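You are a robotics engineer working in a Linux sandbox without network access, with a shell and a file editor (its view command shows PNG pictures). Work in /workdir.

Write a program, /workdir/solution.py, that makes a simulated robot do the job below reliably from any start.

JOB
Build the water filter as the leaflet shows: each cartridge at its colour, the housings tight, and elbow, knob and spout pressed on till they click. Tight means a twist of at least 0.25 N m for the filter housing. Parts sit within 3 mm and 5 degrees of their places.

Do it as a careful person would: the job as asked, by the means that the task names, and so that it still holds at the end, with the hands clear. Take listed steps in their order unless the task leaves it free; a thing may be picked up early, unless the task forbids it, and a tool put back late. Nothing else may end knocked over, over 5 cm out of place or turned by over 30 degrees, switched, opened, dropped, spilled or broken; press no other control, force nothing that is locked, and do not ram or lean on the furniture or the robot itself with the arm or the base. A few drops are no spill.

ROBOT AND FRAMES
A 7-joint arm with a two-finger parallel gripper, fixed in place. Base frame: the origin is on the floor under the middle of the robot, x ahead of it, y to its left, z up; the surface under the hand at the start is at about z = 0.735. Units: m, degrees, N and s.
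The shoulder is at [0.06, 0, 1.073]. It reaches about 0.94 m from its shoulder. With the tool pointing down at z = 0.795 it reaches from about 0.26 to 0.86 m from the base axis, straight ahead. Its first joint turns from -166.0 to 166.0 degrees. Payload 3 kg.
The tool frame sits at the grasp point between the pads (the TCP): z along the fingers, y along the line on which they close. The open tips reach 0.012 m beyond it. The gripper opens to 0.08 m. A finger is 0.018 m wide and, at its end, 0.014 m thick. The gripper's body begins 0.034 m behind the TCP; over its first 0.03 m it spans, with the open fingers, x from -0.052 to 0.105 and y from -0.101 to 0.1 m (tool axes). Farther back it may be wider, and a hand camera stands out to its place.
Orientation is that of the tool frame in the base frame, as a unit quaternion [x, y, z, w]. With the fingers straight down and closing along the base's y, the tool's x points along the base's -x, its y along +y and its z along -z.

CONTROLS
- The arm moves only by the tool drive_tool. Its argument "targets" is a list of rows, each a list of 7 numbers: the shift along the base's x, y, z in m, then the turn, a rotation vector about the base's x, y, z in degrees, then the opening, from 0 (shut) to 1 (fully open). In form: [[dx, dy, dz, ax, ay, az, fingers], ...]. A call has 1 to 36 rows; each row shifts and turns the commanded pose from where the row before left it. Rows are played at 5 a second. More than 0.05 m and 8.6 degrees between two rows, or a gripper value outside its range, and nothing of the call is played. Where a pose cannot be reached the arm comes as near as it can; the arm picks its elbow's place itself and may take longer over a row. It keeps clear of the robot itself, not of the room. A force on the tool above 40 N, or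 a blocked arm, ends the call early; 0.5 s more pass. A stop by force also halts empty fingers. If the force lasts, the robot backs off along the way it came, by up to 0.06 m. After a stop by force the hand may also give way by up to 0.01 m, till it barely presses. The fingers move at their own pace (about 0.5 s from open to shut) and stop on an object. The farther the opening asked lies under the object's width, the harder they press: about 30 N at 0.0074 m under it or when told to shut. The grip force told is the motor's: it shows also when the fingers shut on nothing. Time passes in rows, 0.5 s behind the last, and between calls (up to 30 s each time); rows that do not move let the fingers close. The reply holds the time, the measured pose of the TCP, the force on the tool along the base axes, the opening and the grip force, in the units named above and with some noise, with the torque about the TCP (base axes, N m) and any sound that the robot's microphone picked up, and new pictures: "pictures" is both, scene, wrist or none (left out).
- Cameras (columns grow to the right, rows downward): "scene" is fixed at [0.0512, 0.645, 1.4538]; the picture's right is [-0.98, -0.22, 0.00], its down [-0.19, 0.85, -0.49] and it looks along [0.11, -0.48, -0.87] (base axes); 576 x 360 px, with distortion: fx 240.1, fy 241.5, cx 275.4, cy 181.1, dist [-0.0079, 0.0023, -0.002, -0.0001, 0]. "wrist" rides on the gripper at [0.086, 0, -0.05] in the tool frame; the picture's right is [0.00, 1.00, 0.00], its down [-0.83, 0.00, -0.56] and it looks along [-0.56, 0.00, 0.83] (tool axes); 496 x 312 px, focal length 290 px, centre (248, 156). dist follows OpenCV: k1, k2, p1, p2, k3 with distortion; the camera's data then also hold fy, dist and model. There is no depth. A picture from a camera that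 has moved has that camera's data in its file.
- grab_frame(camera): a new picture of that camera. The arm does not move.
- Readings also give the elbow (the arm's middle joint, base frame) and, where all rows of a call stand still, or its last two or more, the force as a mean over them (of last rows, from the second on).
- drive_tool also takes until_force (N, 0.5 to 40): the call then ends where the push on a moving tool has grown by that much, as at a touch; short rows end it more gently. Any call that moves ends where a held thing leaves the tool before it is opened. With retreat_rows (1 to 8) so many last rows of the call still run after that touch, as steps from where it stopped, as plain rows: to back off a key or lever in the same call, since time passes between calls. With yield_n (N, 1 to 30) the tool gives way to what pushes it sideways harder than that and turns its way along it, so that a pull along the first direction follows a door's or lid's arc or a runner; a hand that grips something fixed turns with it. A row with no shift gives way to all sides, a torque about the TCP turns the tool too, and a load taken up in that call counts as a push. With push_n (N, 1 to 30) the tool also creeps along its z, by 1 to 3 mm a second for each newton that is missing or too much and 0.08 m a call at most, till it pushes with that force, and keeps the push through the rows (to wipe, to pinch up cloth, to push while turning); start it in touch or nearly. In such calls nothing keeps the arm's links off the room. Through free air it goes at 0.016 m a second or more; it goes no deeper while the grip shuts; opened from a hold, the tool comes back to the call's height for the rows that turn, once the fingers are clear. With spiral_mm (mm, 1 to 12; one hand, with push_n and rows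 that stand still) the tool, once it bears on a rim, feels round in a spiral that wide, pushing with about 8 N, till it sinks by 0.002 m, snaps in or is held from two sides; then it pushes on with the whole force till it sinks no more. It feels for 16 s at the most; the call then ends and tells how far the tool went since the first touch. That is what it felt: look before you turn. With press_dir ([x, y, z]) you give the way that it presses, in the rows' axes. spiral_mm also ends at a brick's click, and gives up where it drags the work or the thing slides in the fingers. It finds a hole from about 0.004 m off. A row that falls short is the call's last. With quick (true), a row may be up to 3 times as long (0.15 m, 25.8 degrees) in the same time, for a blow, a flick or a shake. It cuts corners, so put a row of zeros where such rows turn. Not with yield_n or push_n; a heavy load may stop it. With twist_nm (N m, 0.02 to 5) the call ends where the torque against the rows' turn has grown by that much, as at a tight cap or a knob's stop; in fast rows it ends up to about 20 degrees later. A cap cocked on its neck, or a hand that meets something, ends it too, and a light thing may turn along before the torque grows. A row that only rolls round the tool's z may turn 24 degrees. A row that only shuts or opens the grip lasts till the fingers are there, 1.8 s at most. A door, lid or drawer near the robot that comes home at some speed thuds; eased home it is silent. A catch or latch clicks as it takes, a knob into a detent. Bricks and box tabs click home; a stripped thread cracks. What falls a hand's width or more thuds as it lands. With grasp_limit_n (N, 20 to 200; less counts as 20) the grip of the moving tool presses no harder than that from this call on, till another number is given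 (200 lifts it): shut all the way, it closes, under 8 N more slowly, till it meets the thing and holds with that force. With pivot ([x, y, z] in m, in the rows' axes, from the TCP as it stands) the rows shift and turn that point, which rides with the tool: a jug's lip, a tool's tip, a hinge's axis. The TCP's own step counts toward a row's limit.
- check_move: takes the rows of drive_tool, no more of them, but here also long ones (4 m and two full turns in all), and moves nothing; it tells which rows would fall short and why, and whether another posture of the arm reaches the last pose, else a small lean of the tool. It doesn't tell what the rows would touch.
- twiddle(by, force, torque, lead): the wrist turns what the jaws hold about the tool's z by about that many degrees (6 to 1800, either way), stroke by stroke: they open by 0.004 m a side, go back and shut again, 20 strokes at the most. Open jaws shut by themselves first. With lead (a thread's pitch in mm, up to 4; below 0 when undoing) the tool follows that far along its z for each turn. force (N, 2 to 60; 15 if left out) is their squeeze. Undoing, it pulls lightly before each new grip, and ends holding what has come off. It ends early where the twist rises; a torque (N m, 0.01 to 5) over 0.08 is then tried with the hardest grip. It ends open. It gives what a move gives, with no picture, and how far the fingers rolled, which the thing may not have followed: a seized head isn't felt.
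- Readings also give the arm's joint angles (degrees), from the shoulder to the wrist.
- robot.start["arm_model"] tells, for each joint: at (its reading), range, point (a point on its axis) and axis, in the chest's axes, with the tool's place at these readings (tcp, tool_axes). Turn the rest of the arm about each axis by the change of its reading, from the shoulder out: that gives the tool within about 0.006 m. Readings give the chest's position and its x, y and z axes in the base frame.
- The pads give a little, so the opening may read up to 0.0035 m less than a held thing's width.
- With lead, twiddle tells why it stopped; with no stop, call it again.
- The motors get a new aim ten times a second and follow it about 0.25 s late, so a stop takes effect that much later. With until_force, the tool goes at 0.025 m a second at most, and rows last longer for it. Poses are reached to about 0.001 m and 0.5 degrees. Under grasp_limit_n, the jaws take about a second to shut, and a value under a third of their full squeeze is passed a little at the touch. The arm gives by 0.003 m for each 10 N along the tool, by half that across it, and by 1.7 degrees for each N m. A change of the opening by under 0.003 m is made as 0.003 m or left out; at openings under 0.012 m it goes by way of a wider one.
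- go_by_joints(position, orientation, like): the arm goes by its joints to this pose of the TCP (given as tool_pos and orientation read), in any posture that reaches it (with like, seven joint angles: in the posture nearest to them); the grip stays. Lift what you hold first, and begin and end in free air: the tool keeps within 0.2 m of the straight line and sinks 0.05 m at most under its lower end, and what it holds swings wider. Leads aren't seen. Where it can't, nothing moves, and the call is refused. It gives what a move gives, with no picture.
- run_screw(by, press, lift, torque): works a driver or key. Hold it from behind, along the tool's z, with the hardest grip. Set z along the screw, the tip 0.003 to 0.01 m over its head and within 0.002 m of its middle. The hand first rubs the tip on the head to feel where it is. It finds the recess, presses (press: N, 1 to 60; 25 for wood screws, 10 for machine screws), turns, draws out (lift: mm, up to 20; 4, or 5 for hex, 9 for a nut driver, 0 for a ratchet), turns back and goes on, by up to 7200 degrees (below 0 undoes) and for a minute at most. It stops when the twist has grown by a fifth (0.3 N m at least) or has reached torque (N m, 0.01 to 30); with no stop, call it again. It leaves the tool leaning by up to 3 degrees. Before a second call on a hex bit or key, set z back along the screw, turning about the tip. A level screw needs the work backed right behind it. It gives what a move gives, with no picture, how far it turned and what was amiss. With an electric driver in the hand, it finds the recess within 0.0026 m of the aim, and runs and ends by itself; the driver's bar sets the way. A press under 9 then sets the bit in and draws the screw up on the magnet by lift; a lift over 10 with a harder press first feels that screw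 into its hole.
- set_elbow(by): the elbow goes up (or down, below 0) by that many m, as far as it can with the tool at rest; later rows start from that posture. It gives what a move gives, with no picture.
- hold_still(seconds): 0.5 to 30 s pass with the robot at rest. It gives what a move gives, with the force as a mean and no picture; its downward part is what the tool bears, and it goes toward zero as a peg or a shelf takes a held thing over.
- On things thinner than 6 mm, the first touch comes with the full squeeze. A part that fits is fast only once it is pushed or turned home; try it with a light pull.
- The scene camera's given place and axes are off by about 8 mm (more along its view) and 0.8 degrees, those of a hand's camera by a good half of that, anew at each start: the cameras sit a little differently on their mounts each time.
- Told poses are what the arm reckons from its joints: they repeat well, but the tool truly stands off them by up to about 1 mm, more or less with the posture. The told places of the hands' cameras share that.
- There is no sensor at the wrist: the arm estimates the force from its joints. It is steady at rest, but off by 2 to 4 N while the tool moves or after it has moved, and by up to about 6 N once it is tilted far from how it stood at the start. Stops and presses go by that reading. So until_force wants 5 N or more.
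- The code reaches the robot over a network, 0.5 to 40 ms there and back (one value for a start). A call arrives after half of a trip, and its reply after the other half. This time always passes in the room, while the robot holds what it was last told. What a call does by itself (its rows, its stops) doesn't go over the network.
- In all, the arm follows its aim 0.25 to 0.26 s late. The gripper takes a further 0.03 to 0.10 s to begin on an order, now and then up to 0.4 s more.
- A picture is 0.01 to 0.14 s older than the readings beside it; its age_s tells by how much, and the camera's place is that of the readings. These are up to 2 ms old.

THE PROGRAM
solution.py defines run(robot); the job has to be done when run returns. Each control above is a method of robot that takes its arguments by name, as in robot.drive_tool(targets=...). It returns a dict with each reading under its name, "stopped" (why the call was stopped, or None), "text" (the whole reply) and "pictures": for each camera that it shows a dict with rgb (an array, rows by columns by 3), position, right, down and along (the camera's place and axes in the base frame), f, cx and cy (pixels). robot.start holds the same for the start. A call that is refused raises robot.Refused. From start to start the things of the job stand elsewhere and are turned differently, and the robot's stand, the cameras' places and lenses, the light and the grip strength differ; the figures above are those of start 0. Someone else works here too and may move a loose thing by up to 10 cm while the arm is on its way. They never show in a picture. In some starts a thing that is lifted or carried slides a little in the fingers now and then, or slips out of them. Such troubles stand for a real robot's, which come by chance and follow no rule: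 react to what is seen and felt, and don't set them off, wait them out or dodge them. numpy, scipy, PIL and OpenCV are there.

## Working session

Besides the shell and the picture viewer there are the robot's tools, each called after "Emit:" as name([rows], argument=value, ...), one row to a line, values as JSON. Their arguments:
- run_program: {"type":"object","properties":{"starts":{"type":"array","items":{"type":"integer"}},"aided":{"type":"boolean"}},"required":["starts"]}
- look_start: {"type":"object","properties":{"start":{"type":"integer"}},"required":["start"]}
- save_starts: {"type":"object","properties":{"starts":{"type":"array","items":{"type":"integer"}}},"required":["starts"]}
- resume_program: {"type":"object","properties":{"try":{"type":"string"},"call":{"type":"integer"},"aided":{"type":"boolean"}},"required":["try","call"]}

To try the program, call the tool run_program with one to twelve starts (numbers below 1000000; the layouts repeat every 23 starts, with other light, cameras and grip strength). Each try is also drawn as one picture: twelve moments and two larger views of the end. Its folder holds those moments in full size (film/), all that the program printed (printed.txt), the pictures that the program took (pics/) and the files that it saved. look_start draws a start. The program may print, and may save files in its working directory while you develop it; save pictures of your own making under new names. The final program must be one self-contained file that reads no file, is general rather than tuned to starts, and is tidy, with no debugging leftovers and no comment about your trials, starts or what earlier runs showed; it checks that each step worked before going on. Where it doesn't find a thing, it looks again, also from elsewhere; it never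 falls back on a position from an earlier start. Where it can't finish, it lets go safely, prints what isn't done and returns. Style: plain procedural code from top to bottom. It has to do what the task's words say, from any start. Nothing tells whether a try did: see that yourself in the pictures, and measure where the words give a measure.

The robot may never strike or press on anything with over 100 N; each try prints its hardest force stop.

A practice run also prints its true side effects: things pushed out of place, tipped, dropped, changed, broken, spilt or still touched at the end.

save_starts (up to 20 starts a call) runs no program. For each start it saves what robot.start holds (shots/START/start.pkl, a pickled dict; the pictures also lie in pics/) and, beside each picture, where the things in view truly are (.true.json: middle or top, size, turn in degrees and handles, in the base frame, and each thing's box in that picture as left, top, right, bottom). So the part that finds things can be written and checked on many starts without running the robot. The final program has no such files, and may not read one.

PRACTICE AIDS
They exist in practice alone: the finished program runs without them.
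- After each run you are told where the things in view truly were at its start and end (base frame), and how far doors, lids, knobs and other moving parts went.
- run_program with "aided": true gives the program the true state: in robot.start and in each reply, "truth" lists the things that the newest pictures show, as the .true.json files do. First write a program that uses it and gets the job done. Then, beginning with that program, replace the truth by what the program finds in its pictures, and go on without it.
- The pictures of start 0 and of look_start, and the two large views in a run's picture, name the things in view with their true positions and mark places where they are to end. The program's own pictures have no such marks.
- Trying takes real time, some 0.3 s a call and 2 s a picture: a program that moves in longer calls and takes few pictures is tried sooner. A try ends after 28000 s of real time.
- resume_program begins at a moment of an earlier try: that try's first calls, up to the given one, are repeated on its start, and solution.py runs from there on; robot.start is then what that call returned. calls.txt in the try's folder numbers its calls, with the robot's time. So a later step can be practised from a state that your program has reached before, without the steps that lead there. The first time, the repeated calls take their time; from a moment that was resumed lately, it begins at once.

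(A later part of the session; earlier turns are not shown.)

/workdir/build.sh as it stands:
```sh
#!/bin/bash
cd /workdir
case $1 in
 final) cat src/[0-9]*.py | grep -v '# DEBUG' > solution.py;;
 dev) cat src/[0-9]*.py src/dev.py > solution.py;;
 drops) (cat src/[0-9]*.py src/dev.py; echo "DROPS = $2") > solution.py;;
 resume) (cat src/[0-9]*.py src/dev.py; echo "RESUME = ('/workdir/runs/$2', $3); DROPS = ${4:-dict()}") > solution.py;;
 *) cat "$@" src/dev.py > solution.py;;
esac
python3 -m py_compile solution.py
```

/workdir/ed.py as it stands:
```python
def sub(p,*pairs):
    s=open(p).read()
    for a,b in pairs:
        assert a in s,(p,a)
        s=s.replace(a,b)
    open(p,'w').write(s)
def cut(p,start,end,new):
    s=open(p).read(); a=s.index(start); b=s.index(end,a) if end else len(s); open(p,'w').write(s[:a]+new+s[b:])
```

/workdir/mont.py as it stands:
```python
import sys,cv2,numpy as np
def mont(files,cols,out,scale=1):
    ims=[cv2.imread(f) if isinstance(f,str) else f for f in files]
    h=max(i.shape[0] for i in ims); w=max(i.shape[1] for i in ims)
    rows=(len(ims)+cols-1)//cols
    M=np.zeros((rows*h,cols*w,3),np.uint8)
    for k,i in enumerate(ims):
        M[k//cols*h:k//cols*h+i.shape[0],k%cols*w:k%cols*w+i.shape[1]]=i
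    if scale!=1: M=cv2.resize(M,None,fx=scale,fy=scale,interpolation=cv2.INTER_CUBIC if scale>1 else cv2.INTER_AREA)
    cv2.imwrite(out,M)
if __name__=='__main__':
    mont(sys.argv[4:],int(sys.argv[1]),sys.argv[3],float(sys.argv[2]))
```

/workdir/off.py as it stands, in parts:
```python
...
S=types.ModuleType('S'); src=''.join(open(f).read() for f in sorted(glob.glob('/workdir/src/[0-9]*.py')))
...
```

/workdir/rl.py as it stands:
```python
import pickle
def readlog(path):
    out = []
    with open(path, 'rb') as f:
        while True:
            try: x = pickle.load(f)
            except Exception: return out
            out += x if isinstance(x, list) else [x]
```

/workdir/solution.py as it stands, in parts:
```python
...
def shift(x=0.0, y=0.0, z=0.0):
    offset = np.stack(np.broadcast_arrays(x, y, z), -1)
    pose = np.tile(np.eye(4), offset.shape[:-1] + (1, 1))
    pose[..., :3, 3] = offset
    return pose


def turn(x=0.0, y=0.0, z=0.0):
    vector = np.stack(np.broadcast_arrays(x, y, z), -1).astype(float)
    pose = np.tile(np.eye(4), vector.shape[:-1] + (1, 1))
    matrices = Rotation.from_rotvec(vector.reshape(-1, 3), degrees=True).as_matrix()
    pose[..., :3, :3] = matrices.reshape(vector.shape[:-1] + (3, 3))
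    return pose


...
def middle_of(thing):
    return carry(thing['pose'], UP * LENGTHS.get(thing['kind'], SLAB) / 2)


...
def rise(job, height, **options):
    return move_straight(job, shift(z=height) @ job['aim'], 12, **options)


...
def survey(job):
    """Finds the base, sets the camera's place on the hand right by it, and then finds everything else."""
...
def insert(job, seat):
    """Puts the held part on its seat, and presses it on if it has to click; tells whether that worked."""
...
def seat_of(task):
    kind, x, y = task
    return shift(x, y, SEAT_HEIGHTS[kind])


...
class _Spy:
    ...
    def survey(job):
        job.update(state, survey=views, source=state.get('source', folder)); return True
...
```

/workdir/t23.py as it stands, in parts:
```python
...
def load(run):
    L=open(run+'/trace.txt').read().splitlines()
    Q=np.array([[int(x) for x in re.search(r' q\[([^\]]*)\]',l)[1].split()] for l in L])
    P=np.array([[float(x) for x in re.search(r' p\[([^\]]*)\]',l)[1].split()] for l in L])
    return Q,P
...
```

View /workdir/runs/043_start118/film.png

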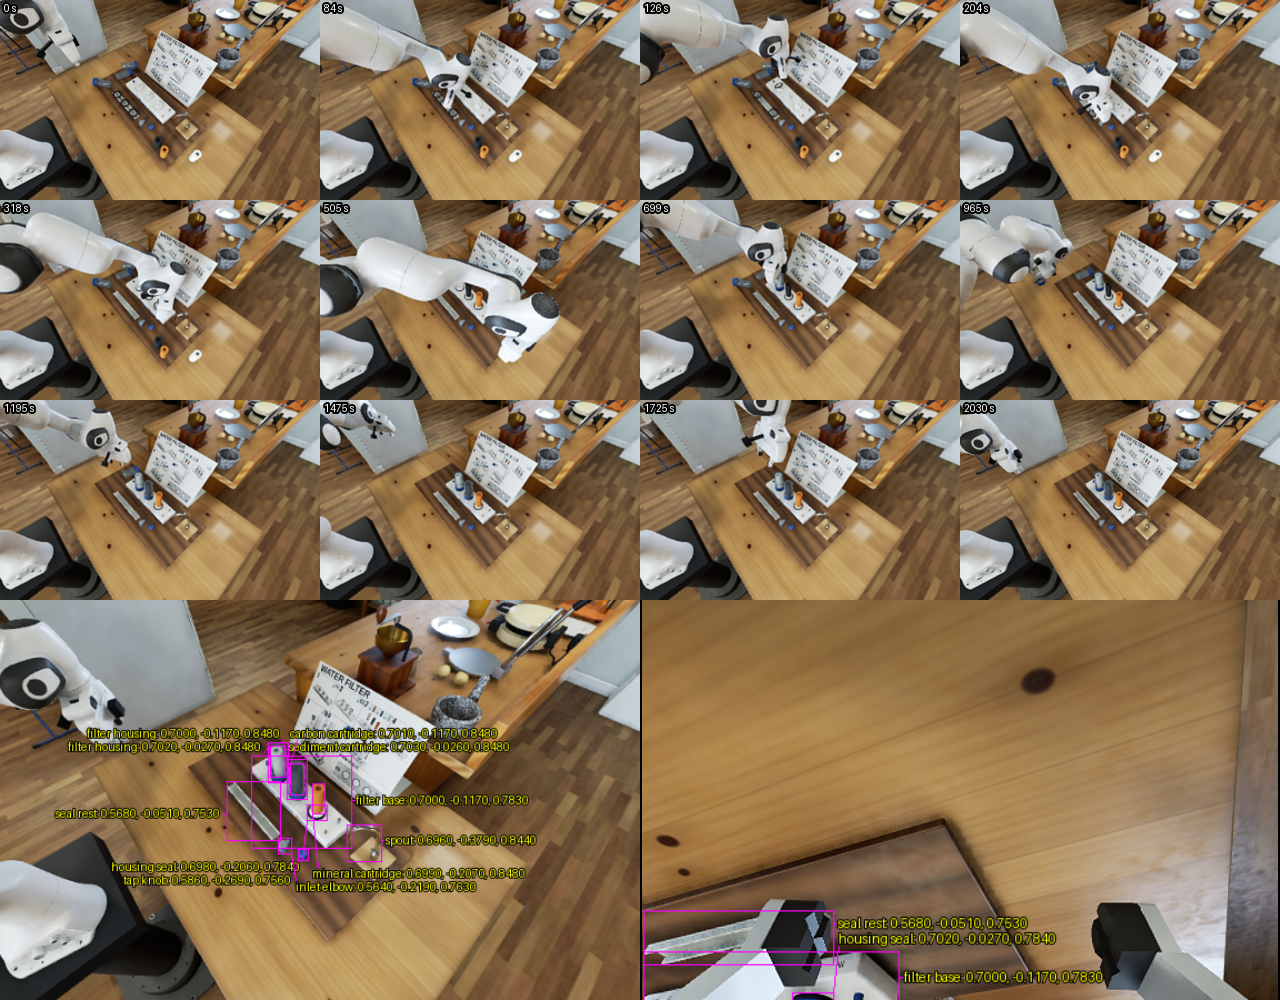

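```bash
cd /workdir; python - <<'E'
from t14 import *
run='runs/041_start118'; job=pickle.load(open(run+'/job370.pkl','rb')); H=pickle.load(open(run+'/held.pkl','rb'))
h=[h for h in H if h['call']==381][0]
part=min((t for t in job['things'] if t['kind']=='housing'),key=lambda t:np.linalg.norm(S.middle_of(t)[:2]-[443,288]))
job.update(held=part,grip=h['grip'],width=52,gripped=52,opening=0.0); job.pop('aim')
pickle.dump(job,open(run+'/job378.pkl','wb'))
E
./build.sh resume 041_start118 378; cat >> solution.py <<'E'
_build2 = build
def build(job):
    survey(job); job['held']['pose'] = job['aim'] @ job['grip']
    done = insert(job, seat_of(('housing', 0.0, 0))); print('inserted', done)
    (let_go if done else put_aside)(job)
    job['steps'] = [[], [], [('housing', 0.0, 0)]]
    globals()['survey'] = lambda job: True
    _build2(job)
E
```

```text
(no output)
```

Emit:
resume_program(try="041_start118", call=378, aided=true)

```text
start 118: the program ran to its end; ended at 1023 s after 66 calls; force stops 0; side effects: none; picture: runs/044_start118/film.png
truly, at the start (base frame, m): filter base middle [0.701, -0.117, 0.783], turned -91.0 degrees; housing seal middle [0.57, 0.044, 0.762], turned -91.0 degrees; sediment cartridge middle [0.634, -0.526, 0.784], turned 36.0 degrees; housing seal middle [0.568, -0.044, 0.762], turned -91.0 degrees; carbon cartridge middle [0.544, -0.366, 0.796], turned 71.0 degrees; housing seal middle [0.566, -0.132, 0.762], turned -91.0 degrees; mineral cartridge middle [0.535, -0.417, 0.796], turned 94.0 degrees; filter housing middle [0.782, 0.199, 0.774], turned 145.0 degrees; filter housing middle [0.698, 0.153, 0.774], turned 169.0 degrees; filter housing middle [0.548, 0.18, 0.774], turned -53.0 degrees; spout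 middle [0.698, -0.384, 0.845], turned -131.0 degrees; tap knob middle [0.587, -0.269, 0.756], turned 5.0 degrees; inlet elbow middle [0.564, -0.219, 0.763], turned 179.0 degrees; seal rest middle [0.568, -0.044, 0.753], turned -91.0 degrees; walnut pastry board middle [0.661, -0.116, 0.741], turned -91.0 degrees
truly, at the end (base frame, m): filter base middle [0.701, -0.116, 0.783], turned -91.0 degrees; housing seal middle [0.699, -0.206, 0.784], turned -145.0 degrees; sediment cartridge middle [0.702, -0.026, 0.848], turned 75.0 degrees; housing seal middle [0.702, -0.026, 0.784], turned -102.0 degrees; carbon cartridge middle [0.7, -0.117, 0.848], turned 101.0 degrees; mineral cartridge middle [0.698, -0.207, 0.848], turned 131.0 degrees; filter housing middle [0.703, -0.026, 0.848], turned -98.0 degrees; filter housing middle [0.698, 0.153, 0.774], turned 169.0 degrees; filter housing middle [0.701, -0.116, 0.848], turned -109.0 degrees; spout middle [0.696, -0.379, 0.844], turned -135.0 degrees; tap knob middle [0.586, -0.269, 0.756], turned 5.0 degrees; inlet elbow middle [0.564, -0.219, 0.763], turned 179.0 degrees; walnut pastry board middle [0.661, -0.116, 0.741], turned -91.0 degrees; leaflet middle [0.94, -0.11, 0.868], turned -90.0 degrees; seal rest middle [0.568, -0.047, 0.753], turned -91.0 degrees; spout stand middle [0.724, -0.407, 0.762], turned -91.0 degrees
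0  The water filter is built.
cpu 9 calls 444 pictures 9 t 1022.5 MB 219 forced {}
```

```bash
cd /workdir; cut -c1-170 runs/044_start118/out.txt | grep -v "turned"; head -24 runs/044_start118/trace.txt | cut -c1-200
```

```text
   lower 123.9 [ 0.45 -0.34] [-0.5, 2.8, 0.2] 
   measure_grip [0.72 0.72] gain 0.03 [-0.18 -0.11 -0.31] [0.01 0.02 0.  ] ERR [ 0.5 -0.1  2.5] tilt 0/0
   base_seen 0.82 [-0.28  0.12 -0.06] [-0.    0.   -0.02]
   lower 32.9 [-0.02  0.32] [0.5, 0.5, 0.2] 
   lower 22.3 [0.08 0.42] [-0.6, 0.5, 1.3] 
   measure_grip [0.74 0.74] gain -0.0 [-0.02  0.05 -0.21] [-0.03  0.1  -0.01] ERR [ 1.1 -0.4  3.1] tilt 0/0
   lower 10.0 [-0.11 -0.42] [0.6, 1.1, 3.1] stopped in row 9: the force on the tool changed by as much as was asked; the commanded pose now lies on the row's line, as far
inserted True
   likeliest housing 60 [0.23, 0.41] at [ 701. -117.  859.] moved [-0.66  0.44 -0.2 ]
   stroke -200 -340 [ 0.  0. -1.]
   base_seen 0.85 [-0.23  0.11 -0.18] [-0.    0.    0.06]
   inspect [0.83 0.85 0.86] 0.22 [0.08 0.16 1.29] [ 0.25 -0.14 -0.  ]
The water filter is built.
379 2r d[-0.6  0.2  0.9] a[-0.1  0.3  0.1] o0  -> p[ 700.6 -116.  1026. ] q[-16  31   8  80  -4  85   1] f[-0.9, 0.9, -0.8] w52.1 g35.2  
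380 1r d[0. 0. 0.] a[0. 0. 0.] o0 {'pictures': 'wrist'} -> p[ 700.7 -116.  1025.9] q[-16  31   8  80  -4  85   1] f[-0.9, 0.8, -0.9] w52.1 g35.1  
381 3r d[  0.3  -0.5 -11. ] a[ 0.2 -0.1  0. ] o0 {'until_force': 7.0} -> p[ 701.2 -117.2 1014.6] q[-17  31   8  81  -4  83   1] f[-0.5, 2.8, 0.2] w52.1 g34.8  
382 1r d[0. 0. 0.] a[0. 0. 0.] o0 {'pictures': 'wrist'} -> p[ 701.2 -117.1 1014.5] q[-17  31   8  81  -4  83   1] f[-0.6, 2.8, 0.3] w52.1 g34.7  
383 1r d[-0.3  0.3 -0.2] a[-0.  0. -0.] o0  -> p[ 700.5 -116.5 1014. ] q[-17  31   8  81  -4  83   1] f[0.5, 2.7, 0.2] w52.1 g34.8  
384 19r d[  0.1  -0.  -91.8] a[-0.  0. -0.] o0 {'until_force': 7.0} -> p[ 700.5 -116.4  923.4] q[-16  36   8  87  -5  73   1] f[0.5, 0.5, 0.2] w52.1 g35.3  
385 1r d[0. 0. 0.] a[0. 0. 0.] o0 {'pictures': 'wrist'} -> p[ 700.5 -116.5  923.4] q[-16  36   8  87  -5  73   1] f[0.5, 0.8, 0.0] w52.1 g35.0  
386 3r d[  0.1  -0.1 -10.4] a[-0.  0. -0.] o0 {'until_force': 7.0} -> p[ 700.6 -116.3  912.8] q[-16  36   8  87  -5  71   1] f[-0.6, 0.5, 1.3] w52.1 g34.8  
387 1r d[0. 0. 0.] a[0. 0. 0.] o0 {'pictures': 'wrist'} -> p[ 700.6 -116.4  912.9] q[-16  36   8  87  -5  72   1] f[-0.7, 0.7, 1.1] w52.1 g35.1  
388 1r d[-0.2 -0.1 -0.3] a[-0.1 -0.  -0. ] o0  -> p[ 700.7 -116.2  912.7] q[-16  37   7  87  -5  72   2] f[-0.1, 0.9, 1.1] w52.1 g34.7  
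389 20r d[ -0.1  -0.1 -39.7] a[ 0.1 -0.1  0. ] o0 {'until_force': 7.0} -> p[ 701.  -116.8  900.3] q[-16  38   7  87  -5  71   2] f[0.6, 1.1, 3.1] w52.1 g35.0 stopped in row 9: the force on the tool ch
390 1r d[0. 0. 0.] a[0. 0. 0.] o74  -> p[ 700.9 -116.8  900.3] q[-16  38   7  87  -5  71   2] f[0.1, 1.2, 3.1] w74.0 g0.0  
391 5r d[ 0.   0.1 51.2] a[0. 0. 0.] o74  -> p[ 700.2 -116.5  951.3] q[-16  34   7  86  -4  76   1] f[0.0, 0.2, -0.5] w74.0 g0.0  
392 11r d[-67.5 -47.8  73.2] a[  4.9 -21.8  42.5] o74  -> p[ 632.9 -164.9 1024.5] q[-28   9  12 115   4  52 -54] f[0.1, 0.9, 1.0] w74.0 g0.0  
393 1r d[0. 0. 0.] a[0. 0. 0.] o74 {'pictures': 'wrist'} -> p[ 632.9 -164.8 1024.3] q[-28   9  12 115   4  52 -54] f[0.4, 0.8, 0.9] w74.0 g0.1  
394 20r d[120.5   3.4 -36.4] a[  6.7   3.4 104.9] o74  -> p[ 752.7 -161.5  987.9] q[ -29   43   23   69  -10   80 -148] f[1.9, 0.6, 1.9] w74.0 g0.1  
395 1r d[0. 0. 0.] a[0. 0. 0.] o74 {'pictures': 'wrist'} -> p[ 752.7 -161.4  988. ] q[ -29   43   23   69  -10   80 -148] f[2.1, 0.7, 2.0] w74.0 g0.0  
396 35r d[-106.9  124.3   28.8] a[ -20.5  -18.6 -193.4] o74  -> p[ 646.4  -37.2 1016.9] q[ -1   7   0 120 -12  48  61] f[1.2, 0.6, 0.2] w74.0 g0.2  
397 1r d[0. 0. 0.] a[0. 0. 0.] o74 {'pictures': 'wrist'} -> p[ 646.5  -37.3 1016.9] q[ -1   7   0 120 -12  48  61] f[1.0, 0.7, 0.4] w74.0 g0.0  
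398 1r d[0. 0. 0.] a[0. 0. 0.] o64  -> p[ 646.4  -37.3 1016.9] q[ -1   7   0 120 -12  48  61] f[1.1, 0.6, 0.5] w64.0 g0.0  
399 24r d[ 54.7 -79.5 -70.4] a[  2.7  15.9 123.4] o64  -> p[ 701.2 -116.9  946.8] q[-21  26  12 102  -6  53 -75] f[-0.2, 1.0, 1.0] w64.0 g0.1  
400 10r d[ -0.2   0.2 -46.3] a[-0.  -0.1 -0.1] o64 {'until_force': 7.0} -> p[ 701.3 -116.3  900.6] q[-20  30  11 103  -7  48 -74] f[0.1, 1.4, 1.4] w64.0 g0.0  
401 1r d[0. 0. 0.] a[0. 0. 0.] o0  -> p[ 700.9 -116.2  900.5] q[-20  30  11 104  -7  48 -75] f[0.8, 1.8, 1.4] w53.2 g35.1  
402 20r d[ 0.   0.  -1.2] a[   0.    0. -140.] o0 {'twist_nm': 0.4} -> p[ 700.9 -116.8  899.3] q[  2  30 -13 104   9  47  55] f[-1.2, -0.9, 4.9] w53.2 g35.0  
```

```bash
cd /workdir; PYTHONPATH=. python - <<'E'
from ed import sub
sub('solution.py',("survey(job); job['held']['pose']","survey(job); rise(job, 20); job['grip'] = turn(x=11) @ shift(z=-18) @ job['grip']; job['held']['pose']"))
E
```

```text
(no output)
```

Emit:
resume_program(try="041_start118", call=378, aided=true)

```text
start 118: the program ran to its end; ended at 1073 s after 97 calls; force stops 0; side effects: none; picture: runs/045_start118/film.png
truly, at the start (base frame, m): filter base middle [0.701, -0.117, 0.783], turned -91.0 degrees; housing seal middle [0.57, 0.044, 0.762], turned -91.0 degrees; sediment cartridge middle [0.634, -0.526, 0.784], turned 36.0 degrees; housing seal middle [0.568, -0.044, 0.762], turned -91.0 degrees; carbon cartridge middle [0.544, -0.366, 0.796], turned 71.0 degrees; housing seal middle [0.566, -0.132, 0.762], turned -91.0 degrees; mineral cartridge middle [0.535, -0.417, 0.796], turned 94.0 degrees; filter housing middle [0.782, 0.199, 0.774], turned 145.0 degrees; filter housing middle [0.698, 0.153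, 0.774], turned 169.0 degrees; filter housing middle [0.548, 0.18, 0.774], turned -53.0 degrees; spout middle [0.698, -0.384, 0.845], turned -131.0 degrees; tap knob middle [0.587, -0.269, 0.756], turned 5.0 degrees; inlet elbow middle [0.564, -0.219, 0.763], turned 179.0 degrees; seal rest middle [0.568, -0.044, 0.753], turned -91.0 degrees; walnut pastry board middle [0.661, -0.116, 0.741], turned -91.0 degrees
truly, at the end (base frame, m): filter base middle [0.701, -0.116, 0.783], turned -91.0 degrees; housing seal middle [0.699, -0.206, 0.784], turned -145.0 degrees; sediment cartridge middle [0.703, -0.026, 0.848], turned 75.0 degrees; housing seal middle [0.702, -0.027, 0.784], turned -102.0 degrees; carbon cartridge middle [0.701, -0.117, 0.848], turned 101.0 degrees; mineral cartridge middle [0.699, -0.207, 0.848], turned 131.0 degrees; filter housing middle [0.703, -0.026, 0.848], turned -98.0 degrees; filter housing middle [0.698, 0.153, 0.774], turned 169.0 degrees; filter housing middle [0.701, -0.116, 0.848], turned -132.0 degrees; spout middle [0.696, -0.379, 0.844], turned -135.0 degrees; tap knob middle [0.587, -0.269, 0.756], turned 5.0 degrees; inlet elbow middle [0.564, -0.219, 0.763], turned 179.0 degrees; walnut pastry board middle [0.661, -0.116, 0.741], turned -91.0 degrees; leaflet middle [0.94, -0.11, 0.868], turned -90.0 degrees; seal rest middle [0.568, -0.047, 0.753], turned -91.0 degrees; spout stand middle [0.725, -0.407, 0.762], turned -91.0 degrees
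6 line_up: stuck housing 383; insert failed housing 383; line_up: stuck housing 388; insert failed housing 388; line_up: stuck housing 393; insert failed housing 393 The water filter is built.
cpu 8 calls 475 pictures 18 t 1073.1 MB 215 forced {}
```

```bash
cd /workdir; cut -c1-170 runs/045_start118/out.txt | grep -v "turned"
```

```text
   lower 131.5 [-0.51 -0.01] [-0.2, 1.8, 0.0] stopped in row 3: the force on the tool changed by as much as was asked; the commanded pose now lies on the row's line, as f
   measure_grip [0.43 0.37] gain 0.01 [0.15 0.17 0.34] [-0.05 -0.08 -0.03] ERR [-1.5 -9.4 18.6] tilt 0/10
   base_seen 0.82 [-0.47  0.07 -0.11] [ 0.    0.   -0.01]
!! line_up: stuck housing 383
!! insert failed housing 383
   lower 131.2 [ 0.59 -0.02] [-0.1, 1.4, 1.5] stopped in row 3: the force on the tool changed by as much as was asked; the commanded pose now lies on the row's line, as f
   measure_grip [0.4  0.38] gain 0.01 [-0.05 -0.04  0.1 ] [ 0.05 -0.13  0.  ] ERR [-1.4 -8.5 18.5] tilt 0/10
!! line_up: stuck housing 388
!! insert failed housing 388
   lower 130.8 [ 0.84 -0.41] [3.0, 0.8, 2.5] stopped in row 2: the force on the tool changed by as much as was asked; the commanded pose now lies on the row's line, as fa
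   measure_grip [0.38 0.4 ] gain 0.0 [ 0.42 -0.63 -0.21] [0.34 0.08 0.11] ERR [-2.  -9.2 18.4] tilt 0/11
!! line_up: stuck housing 393
!! insert failed housing 393
inserted False
   lower 35.2 [0.42 0.36] [1.6, 0.4, 1.3] 
   measure_grip [0.2  0.19] gain 0.01 [-0.54  0.06 -0.47] [-0.03 -0.22 -0.02] ERR [-6.1 -7.4 18.6] tilt 0/11
   lower 23.0 [-0.03 -0.11] [1.9, 0.6, 3.8] stopped in row 4: the force on the tool changed by as much as was asked; the commanded pose now lies on the row's line, as far
   likeliest housing 60 [0.35, 0.03] at [ 414. -377.  796.] moved [ 16.52  12.93 -22.7 ]
[408 p11] ('housing', 0.0, 0) at [ 414. -377.  796.] up1.00 err [-0.62  0.7   0.32] yaw 166.9 tilt 0/0 w52 cost 0.1 tilt 10 h 103 yaw 0 direct
   still_there 0.86 0.29 [ 0.46 -0.29  0.  ]
   gripped 52.7 35.5
   lower 123.7 [0.47 0.39] [0.2, 0.7, 1.2] 
   measure_grip [0.72 0.7 ] gain 0.06 [-0.73 -0.46 -0.47] [ 0.2  -0.06  0.03] ERR [-0.3  0.2  0.8] tilt 0/0
   base_seen 0.81 [-0.5   0.17 -0.06] [0.   0.   0.04]
   lower 32.9 [-0.1  -0.53] [1.6, 1.2, 1.1] 
   lower 22.6 [-0.6  -0.13] [0.8, 0.8, 0.0] 
   measure_grip [0.71 0.74] gain 0.02 [-0.02  0.09 -0.29] [-0.02  0.16 -0.  ] ERR [0.6 0.2 0.9] tilt 0/0
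   lower 8.6 [ 0.17 -0.42] [0.5, 1.1, 3.0] stopped in row 9: the force on the tool changed by as much as was asked; the commanded pose now lies on the row's line, as far 
   stroke -200 -340 [ 0.  0. -1.]
   base_seen 0.85 [-0.24  0.06 -0.05] [-0.    0.   -0.04]
   inspect [0.8  0.8  0.78] 0.24 [0.24 0.16 0.41] [ 0.22 -0.15 -0.01]
The water filter is built.
```

```bash
cd /workdir; python lint.py; awk 'length>120 && !/# DEBUG/ {print FILENAME": "FNR}' src/[0-9]*.py; ./build.sh drops "dict(spout=(.95,1))"
```

```text
unused top []
travel unused set() undefined {'SPY'} shadows set()
straighten_arm unused set() undefined {'SPY'} shadows set()
let_go unused set() undefined {'SPY'} shadows set()
take_hold unused set() undefined {'SPY'} shadows set()
pick_up unused set() undefined {'SPY'} shadows set()
swivel_spout unused set() undefined {'SPY'} shadows set()
push_free unused set() undefined {'SPY'} shadows set()
base_in_place unused set() undefined {'SPY'} shadows set()
line_up unused set() undefined {'SPY'} shadows set()
feel_in unused set() undefined {'SPY'} shadows set()
insert unused set() undefined {'SPY'} shadows set()
install unused set() undefined {'SPY'} shadows set()
run unused set() undefined {'trouble'} shadows set()
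run unused set() undefined {'contextlib', '_Spy'} shadows set()
_err unused set() undefined {'SPY'} shadows set()
show_plan unused set() undefined {'SPY'} shadows set()
_held_err unused set() undefined {'SPY'} shadows set()
_resume unused {'survey'} undefined {'SPY'} shadows {'survey'}
travel unused set() undefined {'SPY'} shadows set()
build unused {'survey'} undefined {'SPY'} shadows {'survey'}
[]
```

Emit:
run_program(starts=[124,125,126,127,128,129,130,131,132,133,134,135], aided=true)

```text
start 124: the program ran to its end; ended at 1939 s after 807 calls; force stops 0; side effects: none; picture: runs/046_start124/film.png
truly, at the start (base frame, m): filter base middle [0.642, 0.416, 0.783], turned -44.0 degrees; housing seal middle [0.434, 0.428, 0.762], turned -44.0 degrees; sediment cartridge middle [0.893, 0.038, 0.752], turned 39.0 degrees; housing seal middle [0.498, 0.367, 0.762], turned -44.0 degrees; carbon cartridge middle [0.575, 0.089, 0.752], turned -45.0 degrees; housing seal middle [0.561, 0.306, 0.762], turned -44.0 degrees; mineral cartridge middle [0.819, -0.032, 0.751], turned 46.0 degrees; filter housing middle [0.327, 0.685, 0.768], turned 139.0 degrees; filter housing middle [0.41, 0.533, 0.808], turned -44.0 degrees; filter housing middle [0.325, 0.57, 0.774], turned -118.0 degrees; spout middle [0.835, 0.232, 0.845], turned -84.0 degrees; tap knob middle [0.683, 0.203, 0.756], turned 8.0 degrees; inlet elbow middle [0.624, 0.246, 0.763], turned -134.0 degrees; seal rest middle [0.498, 0.367, 0.753], turned -44.0 degrees; walnut pastry board middle [0.614, 0.387, 0.741], turned -44.0 degrees
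truly, at the end (base frame, m): filter base middle [0.641, 0.416, 0.783], turned -44.0 degrees; housing seal middle [0.707, 0.353, 0.784], turned -125.0 degrees; sediment cartridge middle [0.577, 0.478, 0.848], turned 23.0 degrees; housing seal middle [0.577, 0.478, 0.784], turned -51.0 degrees; carbon cartridge middle [0.641, 0.416, 0.848], turned -11.0 degrees; housing seal middle [0.64, 0.416, 0.784], turned -57.0 degrees; mineral cartridge middle [0.706, 0.353, 0.848], turned -59.0 degrees; filter housing middle [0.641, 0.416, 0.848], turned -22.0 degrees; filter housing middle [0.577, 0.478, 0.848], turned -61.0 degrees; filter housing middle [0.706, 0.353, 0.848], turned -178.0 degrees; spout middle [0.749, 0.301, 0.867], turned -44.0 degrees; tap knob middle [0.735, 0.287, 0.791], turned -40.0 degrees; inlet elbow middle [0.525, 0.529, 0.797], turned -45.0 degrees; seal rest middle [0.497, 0.368, 0.753], turned -44.0 degrees; walnut pastry board middle [0.614, 0.387, 0.741], turned -44.0 degrees
5  The water filter is built.
cpu 287 calls 807 pictures 218 t 1939.4 MB 369 forced {'spout': 1}

start 125: the program ran to its end; ended at 2022 s after 829 calls; force stops 0; side effects: none; picture: runs/046_start125/film.png
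truly, at the start (base frame, m): filter base middle [0.573, 0.482, 0.783], turned -44.0 degrees; housing seal middle [0.373, 0.511, 0.762], turned -45.0 degrees; sediment cartridge middle [0.862, 0.162, 0.751], turned 44.0 degrees; housing seal middle [0.435, 0.449, 0.762], turned -45.0 degrees; carbon cartridge middle [0.541, 0.151, 0.751], turned 135.0 degrees; housing seal middle [0.497, 0.387, 0.762], turned -45.0 degrees; mineral cartridge middle [0.714, 0.175, 0.796], turned 26.0 degrees; filter housing middle [0.277, 0.748, 0.769], turned 135.0 degrees; filter housing middle [0.35, 0.616, 0.808], turned -45.0 degrees; filter housing middle [0.236, 0.644, 0.774], turned 135.0 degrees; spout middle [0.77, 0.308, 0.845], turned -85.0 degrees; tap knob middle [0.594, 0.283, 0.756], turned -45.0 degrees; inlet elbow middle [0.564, 0.329, 0.76], turned 69.0 degrees; seal rest middle [0.435, 0.449, 0.753], turned -45.0 degrees; walnut pastry board middle [0.552, 0.467, 0.741], turned -45.0 degrees; spout stand middle [0.806, 0.311, 0.762], turned -45.0 degrees
truly, at the end (base frame, m): filter base middle [0.572, 0.489, 0.783], turned -42.0 degrees; housing seal middle [0.64, 0.428, 0.784], turned -118.0 degrees; sediment cartridge middle [0.506, 0.549, 0.848], turned 159.0 degrees; housing seal middle [0.507, 0.55, 0.784], turned -57.0 degrees; carbon cartridge middle [0.573, 0.489, 0.848], turned -148.0 degrees; housing seal middle [0.573, 0.49, 0.784], turned -50.0 degrees; mineral cartridge middle [0.639, 0.428, 0.848], turned 46.0 degrees; filter housing middle [0.572, 0.489, 0.848], turned -50.0 degrees; filter housing middle [0.506, 0.55, 0.848], turned -65.0 degrees; filter housing middle [0.639, 0.428, 0.848], turned -30.0 degrees; spout middle [0.681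, 0.361, 0.769], turned -97.0 degrees; tap knob middle [0.67, 0.363, 0.791], turned -95.0 degrees; inlet elbow middle [0.452, 0.599, 0.797], turned -42.0 degrees; seal rest middle [0.436, 0.448, 0.753], turned -45.0 degrees; walnut pastry board middle [0.552, 0.467, 0.741], turned -45.0 degrees; spout stand middle [0.806, 0.31, 0.762], turned -43.0 degrees
8  Not done: spout
cpu 305 calls 829 pictures 235 t 2022.0 MB 410 forced {'spout': 1}

start 126: the program ran to its end; ended at 1533 s after 659 calls; force stops 0; side effects: none; picture: runs/046_start126/film.png
truly, at the start (base frame, m): filter base middle [0.702, 0.484, 0.783], turned -50.0 degrees; housing seal middle [0.479, 0.476, 0.762], turned -45.0 degrees; sediment cartridge middle [0.93, 0.15, 0.784], turned 44.0 degrees; housing seal middle [0.541, 0.414, 0.762], turned -45.0 degrees; carbon cartridge middle [0.716, 0.17, 0.796], turned -58.0 degrees; housing seal middle [0.603, 0.351, 0.762], turned -45.0 degrees; mineral cartridge middle [0.762, 0.034, 0.784], turned -75.0 degrees; filter housing middle [0.423, 0.774, 0.768], turned 135.0 degrees; filter housing middle [0.456, 0.58, 0.808], turned -45.0 degrees; filter housing middle [0.368, 0.629, 0.774], turned 135.0 degrees; spout middle [0.876, 0.272, 0.845], turned -85.0 degrees; tap knob middle [0.7, 0.247, 0.756], turned -45.0 degrees; inlet elbow middle [0.685, 0.32, 0.76], turned 141.0 degrees
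truly, at the end (base frame, m): filter base middle [0.702, 0.484, 0.783], turned -50.0 degrees; housing seal middle [0.76, 0.415, 0.784], turned -46.0 degrees; sediment cartridge middle [0.645, 0.552, 0.848], turned 117.0 degrees; carbon cartridge middle [0.702, 0.484, 0.848], turned -119.0 degrees; mineral cartridge middle [0.759, 0.414, 0.848], turned -106.0 degrees; filter housing middle [0.76, 0.415, 0.848], turned 63.0 degrees; filter housing middle [0.644, 0.552, 0.848], turned -137.0 degrees; filter housing middle [0.702, 0.484, 0.848], turned 176.0 degrees; spout middle [0.797, 0.359, 0.867], turned -50.0 degrees; tap knob middle [0.782, 0.346, 0.791], turned -100.0 degrees; inlet elbow middle [0.597, 0.608, 0.797], turned -49.0 degrees
1  The water filter is built.
cpu 178 calls 659 pictures 166 t 1532.5 MB 369 forced {}

start 127: the program ran to its end; ended at 1700 s after 731 calls; force stops 0; side effects: none; picture: runs/046_start127/film.png
truly, at the start (base frame, m): filter base middle [0.615, 0.459, 0.783], turned -45.0 degrees; housing seal middle [0.408, 0.476, 0.762], turned -45.0 degrees; sediment cartridge middle [0.792, 0.184, 0.796], turned -45.0 degrees; housing seal middle [0.47, 0.414, 0.762], turned -45.0 degrees; carbon cartridge middle [0.706, 0.185, 0.796], turned 77.0 degrees; housing seal middle [0.533, 0.351, 0.762], turned -45.0 degrees; mineral cartridge middle [0.827, 0.111, 0.784], turned -24.0 degrees; filter housing middle [0.412, 0.708, 0.774], turned 111.0 degrees; filter housing middle [0.373, 0.615, 0.774], turned -73.0 degrees; filter housing middle [0.261, 0.586, 0.774], turned -120.0 degrees; spout middle [0.806, 0.272, 0.845], turned -85.0 degrees; tap knob middle [0.666, 0.235, 0.756], turned 98.0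 degrees; inlet elbow middle [0.594, 0.29, 0.763], turned -135.0 degrees; seal rest middle [0.47, 0.414, 0.753], turned -45.0 degrees; walnut pastry board middle [0.587, 0.431, 0.741], turned -45.0 degrees
truly, at the end (base frame, m): filter base middle [0.615, 0.46, 0.783], turned -46.0 degrees; housing seal middle [0.679, 0.395, 0.784], turned -52.0 degrees; sediment cartridge middle [0.552, 0.524, 0.848], turned -60.0 degrees; housing seal middle [0.553, 0.524, 0.784], turned -38.0 degrees; carbon cartridge middle [0.616, 0.459, 0.848], turned 100.0 degrees; housing seal middle [0.615, 0.459, 0.784], turned -53.0 degrees; mineral cartridge middle [0.679, 0.395, 0.848], turned 24.0 degrees; filter housing middle [0.678, 0.395, 0.848], turned 0.0 degrees; filter housing middle [0.552, 0.524, 0.848], turned -7.0 degrees; filter housing middle [0.615, 0.46, 0.848], turned -106.0 degrees; spout middle [0.72, 0.342, 0.867], turned -45.0 degrees; tap knob middle [0.706, 0.329, 0.791], turned 54.0 degrees; inlet elbow middle [0.501, 0.576, 0.797], turned -46.0 degrees; seal rest middle [0.472, 0.414, 0.753], turned -45.0 degrees; walnut pastry board middle [0.587, 0.431, 0.741], turned -45.0 degrees
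4  The water filter is built.
cpu 233 calls 731 pictures 188 t 1700.3 MB 369 forced {'spout': 1}

start 128: the program ran to its end; ended at 3395 s after 1282 calls; force stops 0; side effects: filter spout on the floor; picture: runs/046_start128/film.png
truly, at the start (base frame, m): filter base middle [0.686, 0.46, 0.783], turned -45.0 degrees; housing seal middle [0.479, 0.476, 0.762], turned -45.0 degrees; sediment cartridge middle [0.891, 0.062, 0.751], turned 22.0 degrees; housing seal middle [0.541, 0.414, 0.762], turned -45.0 degrees; carbon cartridge middle [0.737, 0.156, 0.796], turned -83.0 degrees; housing seal middle [0.603, 0.351, 0.762], turned -45.0 degrees; mineral cartridge middle [0.856, 0.023, 0.752], turned -142.0 degrees; filter housing middle [0.514, 0.699, 0.774], turned 146.0 degrees; filter housing middle [0.483, 0.591, 0.774], turned -156.0 degrees; filter housing middle [0.354, 0.529, 0.774], turned -57.0 degrees; spout middle [0.876, 0.273, 0.845], turned -85.0 degrees; tap knob middle [0.7, 0.247, 0.756], turned -45.0 degrees; inlet elbow middle [0.665, 0.29, 0.763], turned -135.0 degrees; seal rest middle [0.541, 0.414, 0.753], turned -45.0 degrees
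truly, at the end (base frame, m): filter base middle [0.687, 0.46, 0.783], turned -45.0 degrees; housing seal middle [0.751, 0.396, 0.784], turned -77.0 degrees; sediment cartridge middle [0.623, 0.523, 0.848], turned 53.0 degrees; housing seal middle [0.623, 0.523, 0.784], turned -51.0 degrees; carbon cartridge middle [0.686, 0.459, 0.848], turned -54.0 degrees; housing seal middle [0.686, 0.459, 0.784], turned -43.0 degrees; mineral cartridge middle [0.75, 0.396, 0.848], turned -37.0 degrees; filter housing middle [0.75, 0.396, 0.848], turned 125.0 degrees; filter housing middle [0.687, 0.46, 0.848], turned -61.0 degrees; filter housing middle [0.623, 0.523, 0.848], turned 68.0 degrees; tap knob middle [0.778, 0.329, 0.791], turned -99.0 degrees; inlet elbow middle [0.572, 0.575, 0.797], turned -46.0 degrees; seal rest middle [0.541, 0.414, 0.753], turned -45.0 degrees
28  Not done: spout
cpu 689 calls 1282 pictures 378 t 3395.5 MB 425 forced {'spout': 1}

start 129: the program ran to its end; ended at 1625 s after 642 calls; force stops 0; side effects: none; picture: runs/046_start129/film.png
truly, at the start (base frame, m): filter base middle [0.728, 0.342, 0.783], turned -45.0 degrees; housing seal middle [0.521, 0.357, 0.762], turned -45.0 degrees; sediment cartridge middle [0.956, -0.004, 0.784], turned -108.0 degrees; housing seal middle [0.583, 0.295, 0.762], turned -45.0 degrees; carbon cartridge middle [0.81, 0.098, 0.796], turned -59.0 degrees; housing seal middle [0.645, 0.233, 0.762], turned -45.0 degrees; mineral cartridge middle [0.858, -0.022, 0.796], turned -125.0 degrees; filter housing middle [0.458, 0.62, 0.769], turned 135.0 degrees; filter housing middle [0.498, 0.462, 0.808], turned -45.0 degrees; filter housing middle [0.421, 0.514, 0.773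], turned 135.0 degrees; spout middle [0.919, 0.155, 0.845], turned -85.0 degrees; tap knob middle [0.742, 0.129, 0.756], turned -45.0 degrees; inlet elbow middle [0.707, 0.172, 0.763], turned -135.0 degrees
truly, at the end (base frame, m): filter base middle [0.727, 0.341, 0.783], turned -45.0 degrees; housing seal middle [0.791, 0.276, 0.784], turned -95.0 degrees; sediment cartridge middle [0.664, 0.405, 0.848], turned -165.0 degrees; housing seal middle [0.663, 0.404, 0.784], turned -54.0 degrees; carbon cartridge middle [0.727, 0.341, 0.848], turned -36.0 degrees; housing seal middle [0.726, 0.341, 0.784], turned -57.0 degrees; mineral cartridge middle [0.791, 0.278, 0.848], turned -116.0 degrees; filter housing middle [0.727, 0.341, 0.848], turned 33.0 degrees; filter housing middle [0.663, 0.404, 0.848], turned -68.0 degrees; filter housing middle [0.791, 0.277, 0.848], turned -122.0 degrees; spout middle [0.827, 0.145, 0.756], turned 57.0 degrees; tap knob middle [0.819, 0.211, 0.791], turned -83.0 degrees; inlet elbow middle [0.612, 0.456, 0.797], turned -46.0 degrees
4  Not done: spout
cpu 275 calls 642 pictures 168 t 1624.7 MB 369 forced {'spout': 1}

start 130: the program ran to its end; ended at 105 s after 52 calls; force stops 0; side effects: none; picture: runs/046_start130/film.png
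truly, at the start (base frame, m): filter base middle [0.651, 0.495, 0.783], turned -45.0 degrees; housing seal middle [0.443, 0.511, 0.762], turned -45.0 degrees; sediment cartridge middle [0.827, 0.219, 0.796], turned -45.0 degrees; housing seal middle [0.506, 0.449, 0.762], turned -45.0 degrees; carbon cartridge middle [0.663, 0.163, 0.784], turned -67.0 degrees; housing seal middle [0.568, 0.387, 0.762], turned -45.0 degrees; mineral cartridge middle [0.771, 0.182, 0.796], turned 149.0 degrees; filter housing middle [0.434, 0.762, 0.774], turned 44.0 degrees; filter housing middle [0.46, 0.644, 0.774], turned -143.0 degrees; filter housing middle [0.34, 0.589, 0.774], turned 11.0 degrees; spout middle [0.841, 0.308, 0.845], turned -85.0 degrees; tap knob middle [0.671, 0.265, 0.756], turned -120.0 degrees; inlet elbow middle [0.655, 0.357, 0.76], turned -23.0 degrees
truly, at the end (base frame, m): filter base middle [0.651, 0.495, 0.783], turned -45.0 degrees; housing seal middle [0.443, 0.511, 0.762], turned -45.0 degrees; sediment cartridge middle [0.827, 0.219, 0.796], turned -45.0 degrees; housing seal middle [0.506, 0.449, 0.762], turned -45.0 degrees; carbon cartridge middle [0.663, 0.163, 0.784], turned -67.0 degrees; housing seal middle [0.568, 0.387, 0.762], turned -45.0 degrees; mineral cartridge middle [0.771, 0.182, 0.796], turned 149.0 degrees; filter housing middle [0.434, 0.762, 0.774], turned 44.0 degrees; filter housing middle [0.46, 0.644, 0.774], turned -143.0 degrees; filter housing middle [0.34, 0.589, 0.774], turned 11.0 degrees; spout middle [0.841, 0.308, 0.845], turned -85.0 degrees; tap knob middle [0.671, 0.265, 0.756], turned -120.0 degrees; inlet elbow middle [0.655, 0.357, 0.76], turned -23.0 degrees
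0  Not done: seal, seal, seal, sediment, carbon, mineral, housing, housing, housing, elbow, knob, spout
cpu 6 calls 52 pictures 24 t 104.6 MB 245 forced {}

start 131: the program ran to its end; ended at 1962 s after 816 calls; force stops 0; side effects: none; picture: runs/046_start131/film.png
truly, at the start (base frame, m): filter base middle [0.686, 0.459, 0.783], turned -45.0 degrees; housing seal middle [0.479, 0.476, 0.762], turned -45.0 degrees; sediment cartridge middle [0.929, 0.111, 0.751], turned 44.0 degrees; housing seal middle [0.541, 0.414, 0.762], turned -45.0 degrees; carbon cartridge middle [0.699, 0.128, 0.784], turned 31.0 degrees; housing seal middle [0.603, 0.351, 0.762], turned -45.0 degrees; mineral cartridge middle [0.808, 0.03, 0.784], turned 141.0 degrees; filter housing middle [0.523, 0.673, 0.774], turned 91.0 degrees; filter housing middle [0.456, 0.58, 0.808], turned -45.0 degrees; filter housing middle [0.34, 0.54, 0.773], turned -123.0 degrees; spout middle [0.876, 0.272, 0.845], turned -85.0 degrees; tap knob middle [0.7, 0.247, 0.756], turned -45.0 degrees; inlet elbow middle [0.693, 0.316, 0.76], turned 76.0 degrees; seal rest middle [0.541, 0.414, 0.753], turned -45.0 degrees
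truly, at the end (base frame, m): filter base middle [0.685, 0.459, 0.783], turned -45.0 degrees; housing seal middle [0.749, 0.396, 0.784], turned -68.0 degrees; sediment cartridge middle [0.622, 0.524, 0.848], turned -173.0 degrees; housing seal middle [0.622, 0.524, 0.784], turned -43.0 degrees; carbon cartridge middle [0.685, 0.459, 0.848], turned 173.0 degrees; housing seal middle [0.685, 0.46, 0.784], turned -45.0 degrees; mineral cartridge middle [0.749, 0.395, 0.848], turned 169.0 degrees; filter housing middle [0.749, 0.395, 0.848], turned 75.0 degrees; filter housing middle [0.622, 0.523, 0.848], turned -65.0 degrees; filter housing middle [0.685, 0.459, 0.848], turned 60.0 degrees; spout middle [0.791, 0.343, 0.867], turned -45.0 degrees; tap knob middle [0.777, 0.329, 0.791], turned -93.0 degrees; inlet elbow middle [0.571, 0.575, 0.797], turned -45.0 degrees; seal rest middle [0.539, 0.416, 0.753], turned -45.0 degrees
3  The water filter is built.
cpu 263 calls 816 pictures 215 t 1962.5 MB 373 forced {'spout': 1}

start 132: the program ran to its end; ended at 1677 s after 720 calls; force stops 0; side effects: none; picture: runs/046_start132/film.png
truly, at the start (base frame, m): filter base middle [0.615, 0.53, 0.783], turned -45.0 degrees; housing seal middle [0.408, 0.547, 0.762], turned -45.0 degrees; sediment cartridge middle [0.87, 0.209, 0.784], turned 143.0 degrees; housing seal middle [0.47, 0.484, 0.762], turned -45.0 degrees; carbon cartridge middle [0.727, 0.277, 0.796], turned -16.0 degrees; housing seal middle [0.532, 0.422, 0.762], turned -45.0 degrees; mineral cartridge middle [0.752, 0.113, 0.784], turned -13.0 degrees; filter housing middle [0.442, 0.786, 0.774], turned -120.0 degrees; filter housing middle [0.385, 0.651, 0.808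], turned -45.0 degrees; filter housing middle [0.31, 0.596, 0.774], turned -134.0 degrees; spout middle [0.806, 0.343, 0.845], turned -85.0 degrees; tap knob middle [0.66, 0.326, 0.756], turned 72.0 degrees; inlet elbow middle [0.594, 0.361, 0.763], turned -135.0 degrees
truly, at the end (base frame, m): filter base middle [0.617, 0.53, 0.783], turned -45.0 degrees; housing seal middle [0.681, 0.467, 0.784], turned -69.0 degrees; sediment cartridge middle [0.553, 0.594, 0.848], turned -125.0 degrees; carbon cartridge middle [0.617, 0.53, 0.848], turned 15.0 degrees; mineral cartridge middle [0.681, 0.467, 0.848], turned 17.0 degrees; filter housing middle [0.617, 0.53, 0.848], turned 71.0 degrees; filter housing middle [0.553, 0.594, 0.848], turned -59.0 degrees; filter housing middle [0.68, 0.467, 0.848], turned -119.0 degrees; spout middle [0.723, 0.414, 0.867], turned -45.0 degrees; tap knob middle [0.709, 0.4, 0.791], turned 65.0 degrees; inlet elbow middle [0.501, 0.645, 0.797], turned -46.0 degrees
6  The water filter is built.
cpu 228 calls 720 pictures 190 t 1676.7 MB 369 forced {'spout': 1}

start 133: the program ran to its end; ended at 1674 s after 695 calls; force stops 0; side effects: none; picture: runs/046_start133/film.png
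truly, at the start (base frame, m): filter base middle [0.629, 0.465, 0.783], turned 121.0 degrees; housing seal middle [0.408, 0.476, 0.762], turned -45.0 degrees; sediment cartridge middle [0.784, 0.159, 0.796], turned 12.0 degrees; housing seal middle [0.47, 0.414, 0.762], turned -45.0 degrees; carbon cartridge middle [0.611, 0.141, 0.784], turned -61.0 degrees; housing seal middle [0.532, 0.351, 0.762], turned -45.0 degrees; mineral cartridge middle [0.716, 0.035, 0.784], turned 93.0 degrees; filter housing middle [0.3, 0.734, 0.762], turned -115.0 degrees; filter housing middle [0.385, 0.581, 0.808], turned -45.0 degrees; filter housing middle [0.297, 0.539, 0.774], turned 15.0 degrees; spout middle [0.806, 0.273, 0.845], turned -85.0 degrees; tap knob middle [0.629, 0.247, 0.756], turned -45.0 degrees; inlet elbow middle [0.603, 0.301, 0.76], turned 50.0 degrees
truly, at the end (base frame, m): filter base middle [0.629, 0.467, 0.783], turned 121.0 degrees; housing seal middle [0.583, 0.544, 0.784], turned -98.0 degrees; sediment cartridge middle [0.675, 0.389, 0.848], turned 3.0 degrees; carbon cartridge middle [0.629, 0.466, 0.848], turned -37.0 degrees; housing seal middle [0.675, 0.389, 0.784], turned -89.0 degrees; mineral cartridge middle [0.583, 0.543, 0.848], turned 137.0 degrees; filter housing middle [0.583, 0.544, 0.848], turned -133.0 degrees; filter housing middle [0.676, 0.39, 0.848], turned -78.0 degrees; filter housing middle [0.629, 0.467, 0.848], turned 24.0 degrees; spout middle [0.554, 0.605, 0.867], turned 121.0 degrees; tap knob middle [0.571, 0.615, 0.791], turned -177.0 degrees; inlet elbow middle [0.713, 0.327, 0.797], turned 120.0 degrees
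1  The water filter is built.
cpu 233 calls 695 pictures 181 t 1674.2 MB 369 forced {}

start 134: the program ran to its end; ended at 2130 s after 885 calls; force stops 0; side effects: none; picture: runs/046_start134/film.png
truly, at the start (base frame, m): filter base middle [0.721, 0.424, 0.783], turned -45.0 degrees; housing seal middle [0.514, 0.441, 0.762], turned -45.0 degrees; sediment cartridge middle [0.955, 0.115, 0.784], turned 109.0 degrees; housing seal middle [0.576, 0.378, 0.762], turned -45.0 degrees; carbon cartridge middle [0.829, 0.177, 0.796], turned 115.0 degrees; housing seal middle [0.639, 0.316, 0.762], turned -45.0 degrees; mineral cartridge middle [0.815, -0.049, 0.752], turned -44.0 degrees; filter housing middle [0.451, 0.728, 0.768], turned 135.0 degrees; filter housing middle [0.52, 0.553, 0.774], turned 20.0 degrees; filter housing middle [0.382, 0.495, 0.774], turned -135.0 degrees; spout middle [0.912, 0.237, 0.845], turned -85.0 degrees; tap knob middle [0.735, 0.212, 0.756], turned -45.0 degrees; inlet elbow middle [0.7, 0.255, 0.763], turned -135.0 degrees
truly, at the end (base frame, m): filter base middle [0.721, 0.425, 0.783], turned -45.0 degrees; sediment cartridge middle [0.658, 0.488, 0.848], turned -41.0 degrees; carbon cartridge middle [0.721, 0.425, 0.848], turned 56.0 degrees; mineral cartridge middle [0.785, 0.361, 0.848], turned -121.0 degrees; filter housing middle [0.785, 0.361, 0.848], turned -165.0 degrees; filter housing middle [0.721, 0.425, 0.848], turned 84.0 degrees; filter housing middle [0.658, 0.488, 0.848], turned 65.0 degrees; spout middle [0.822, 0.22, 0.756], turned -155.0 degrees; tap knob middle [0.813, 0.294, 0.791], turned 15.0 degrees; inlet elbow middle [0.606, 0.54, 0.797], turned -46.0 degrees
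11  Not done: spout
cpu 315 calls 885 pictures 249 t 2129.8 MB 371 forced {'spout': 1}

start 135: the program ran to its end; ended at 2306 s after 976 calls; force stops 0; side effects: none; picture: runs/046_start135/film.png
truly, at the start (base frame, m): filter base middle [0.685, 0.373, 0.783], turned -46.0 degrees; housing seal middle [0.478, 0.392, 0.762], turned -46.0 degrees; sediment cartridge middle [0.944, 0.057, 0.784], turned 106.0 degrees; housing seal middle [0.539, 0.329, 0.762], turned -46.0 degrees; carbon cartridge middle [0.719, 0.053, 0.796], turned 66.0 degrees; housing seal middle [0.601, 0.266, 0.762], turned -46.0 degrees; mineral cartridge middle [0.804, 0.073, 0.796], turned -88.0 degrees; filter housing middle [0.464, 0.624, 0.773], turned 162.0 degrees; filter housing middle [0.501, 0.543, 0.774], turned -29.0 degrees; filter housing middle [0.347, 0.481, 0.774], turned 107.0 degrees; spout middle [0.873, 0.185, 0.845], turned -86.0 degrees; tap knob middle [0.708, 0.155, 0.756], turned -11.0 degrees; inlet elbow middle [0.676, 0.235, 0.76], turned 5.0 degrees
truly, at the end (base frame, m): filter base middle [0.687, 0.375, 0.783], turned -45.0 degrees; housing seal middle [0.75, 0.31, 0.784], turned -70.0 degrees; sediment cartridge middle [0.624, 0.439, 0.848], turned -166.0 degrees; housing seal middle [0.624, 0.438, 0.784], turned -44.0 degrees; carbon cartridge middle [0.688, 0.374, 0.848], turned 90.0 degrees; housing seal middle [0.687, 0.375, 0.784], turned -62.0 degrees; mineral cartridge middle [0.751, 0.311, 0.848], turned -86.0 degrees; filter housing middle [0.75, 0.311, 0.848], turned 23.0 degrees; filter housing middle [0.687, 0.375, 0.848], turned -130.0 degrees; filter housing middle [0.624, 0.439, 0.848], turned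 -64.0 degrees; spout middle [0.792, 0.258, 0.867], turned -45.0 degrees; tap knob middle [0.778, 0.244, 0.791], turned -123.0 degrees; inlet elbow middle [0.573, 0.49, 0.797], turned -45.0 degrees
9  The water filter is built.
cpu 318 calls 976 pictures 260 t 2306.2 MB 372 forced {'spout': 1}
```

```bash
cd /workdir; cat runs/046_start130/out.txt; cat see.py; python see.py 046_start130 4 0.75 0 1 2 3 4 5 6 7 8 9 10 11 12 13 14 15
```

```text
Not done: seal, seal, seal, sediment, carbon, mineral, housing, housing, housing, elbow, knob, spout
# see.py RUN cols scale idx...  (pictures by log index, rotated so fingers are on top)
import sys,pickle,cv2,numpy as np
from mont import mont
from rl import readlog
L=readlog('runs/'+sys.argv[1]+'/log.pkl'); ims=[]
for k in map(int,sys.argv[4:]):
    im=np.ascontiguousarray(np.asarray(L[k]['pictures']['wrist']['rgb'])[:,:,::-1]); cv2.putText(im,f"{k} c{L[k]['call']}",(5,15),0,.5,(0,0,255),1); ims.append(im)
mont(ims,int(sys.argv[2]),'v/a.png',float(sys.argv[3]))
```

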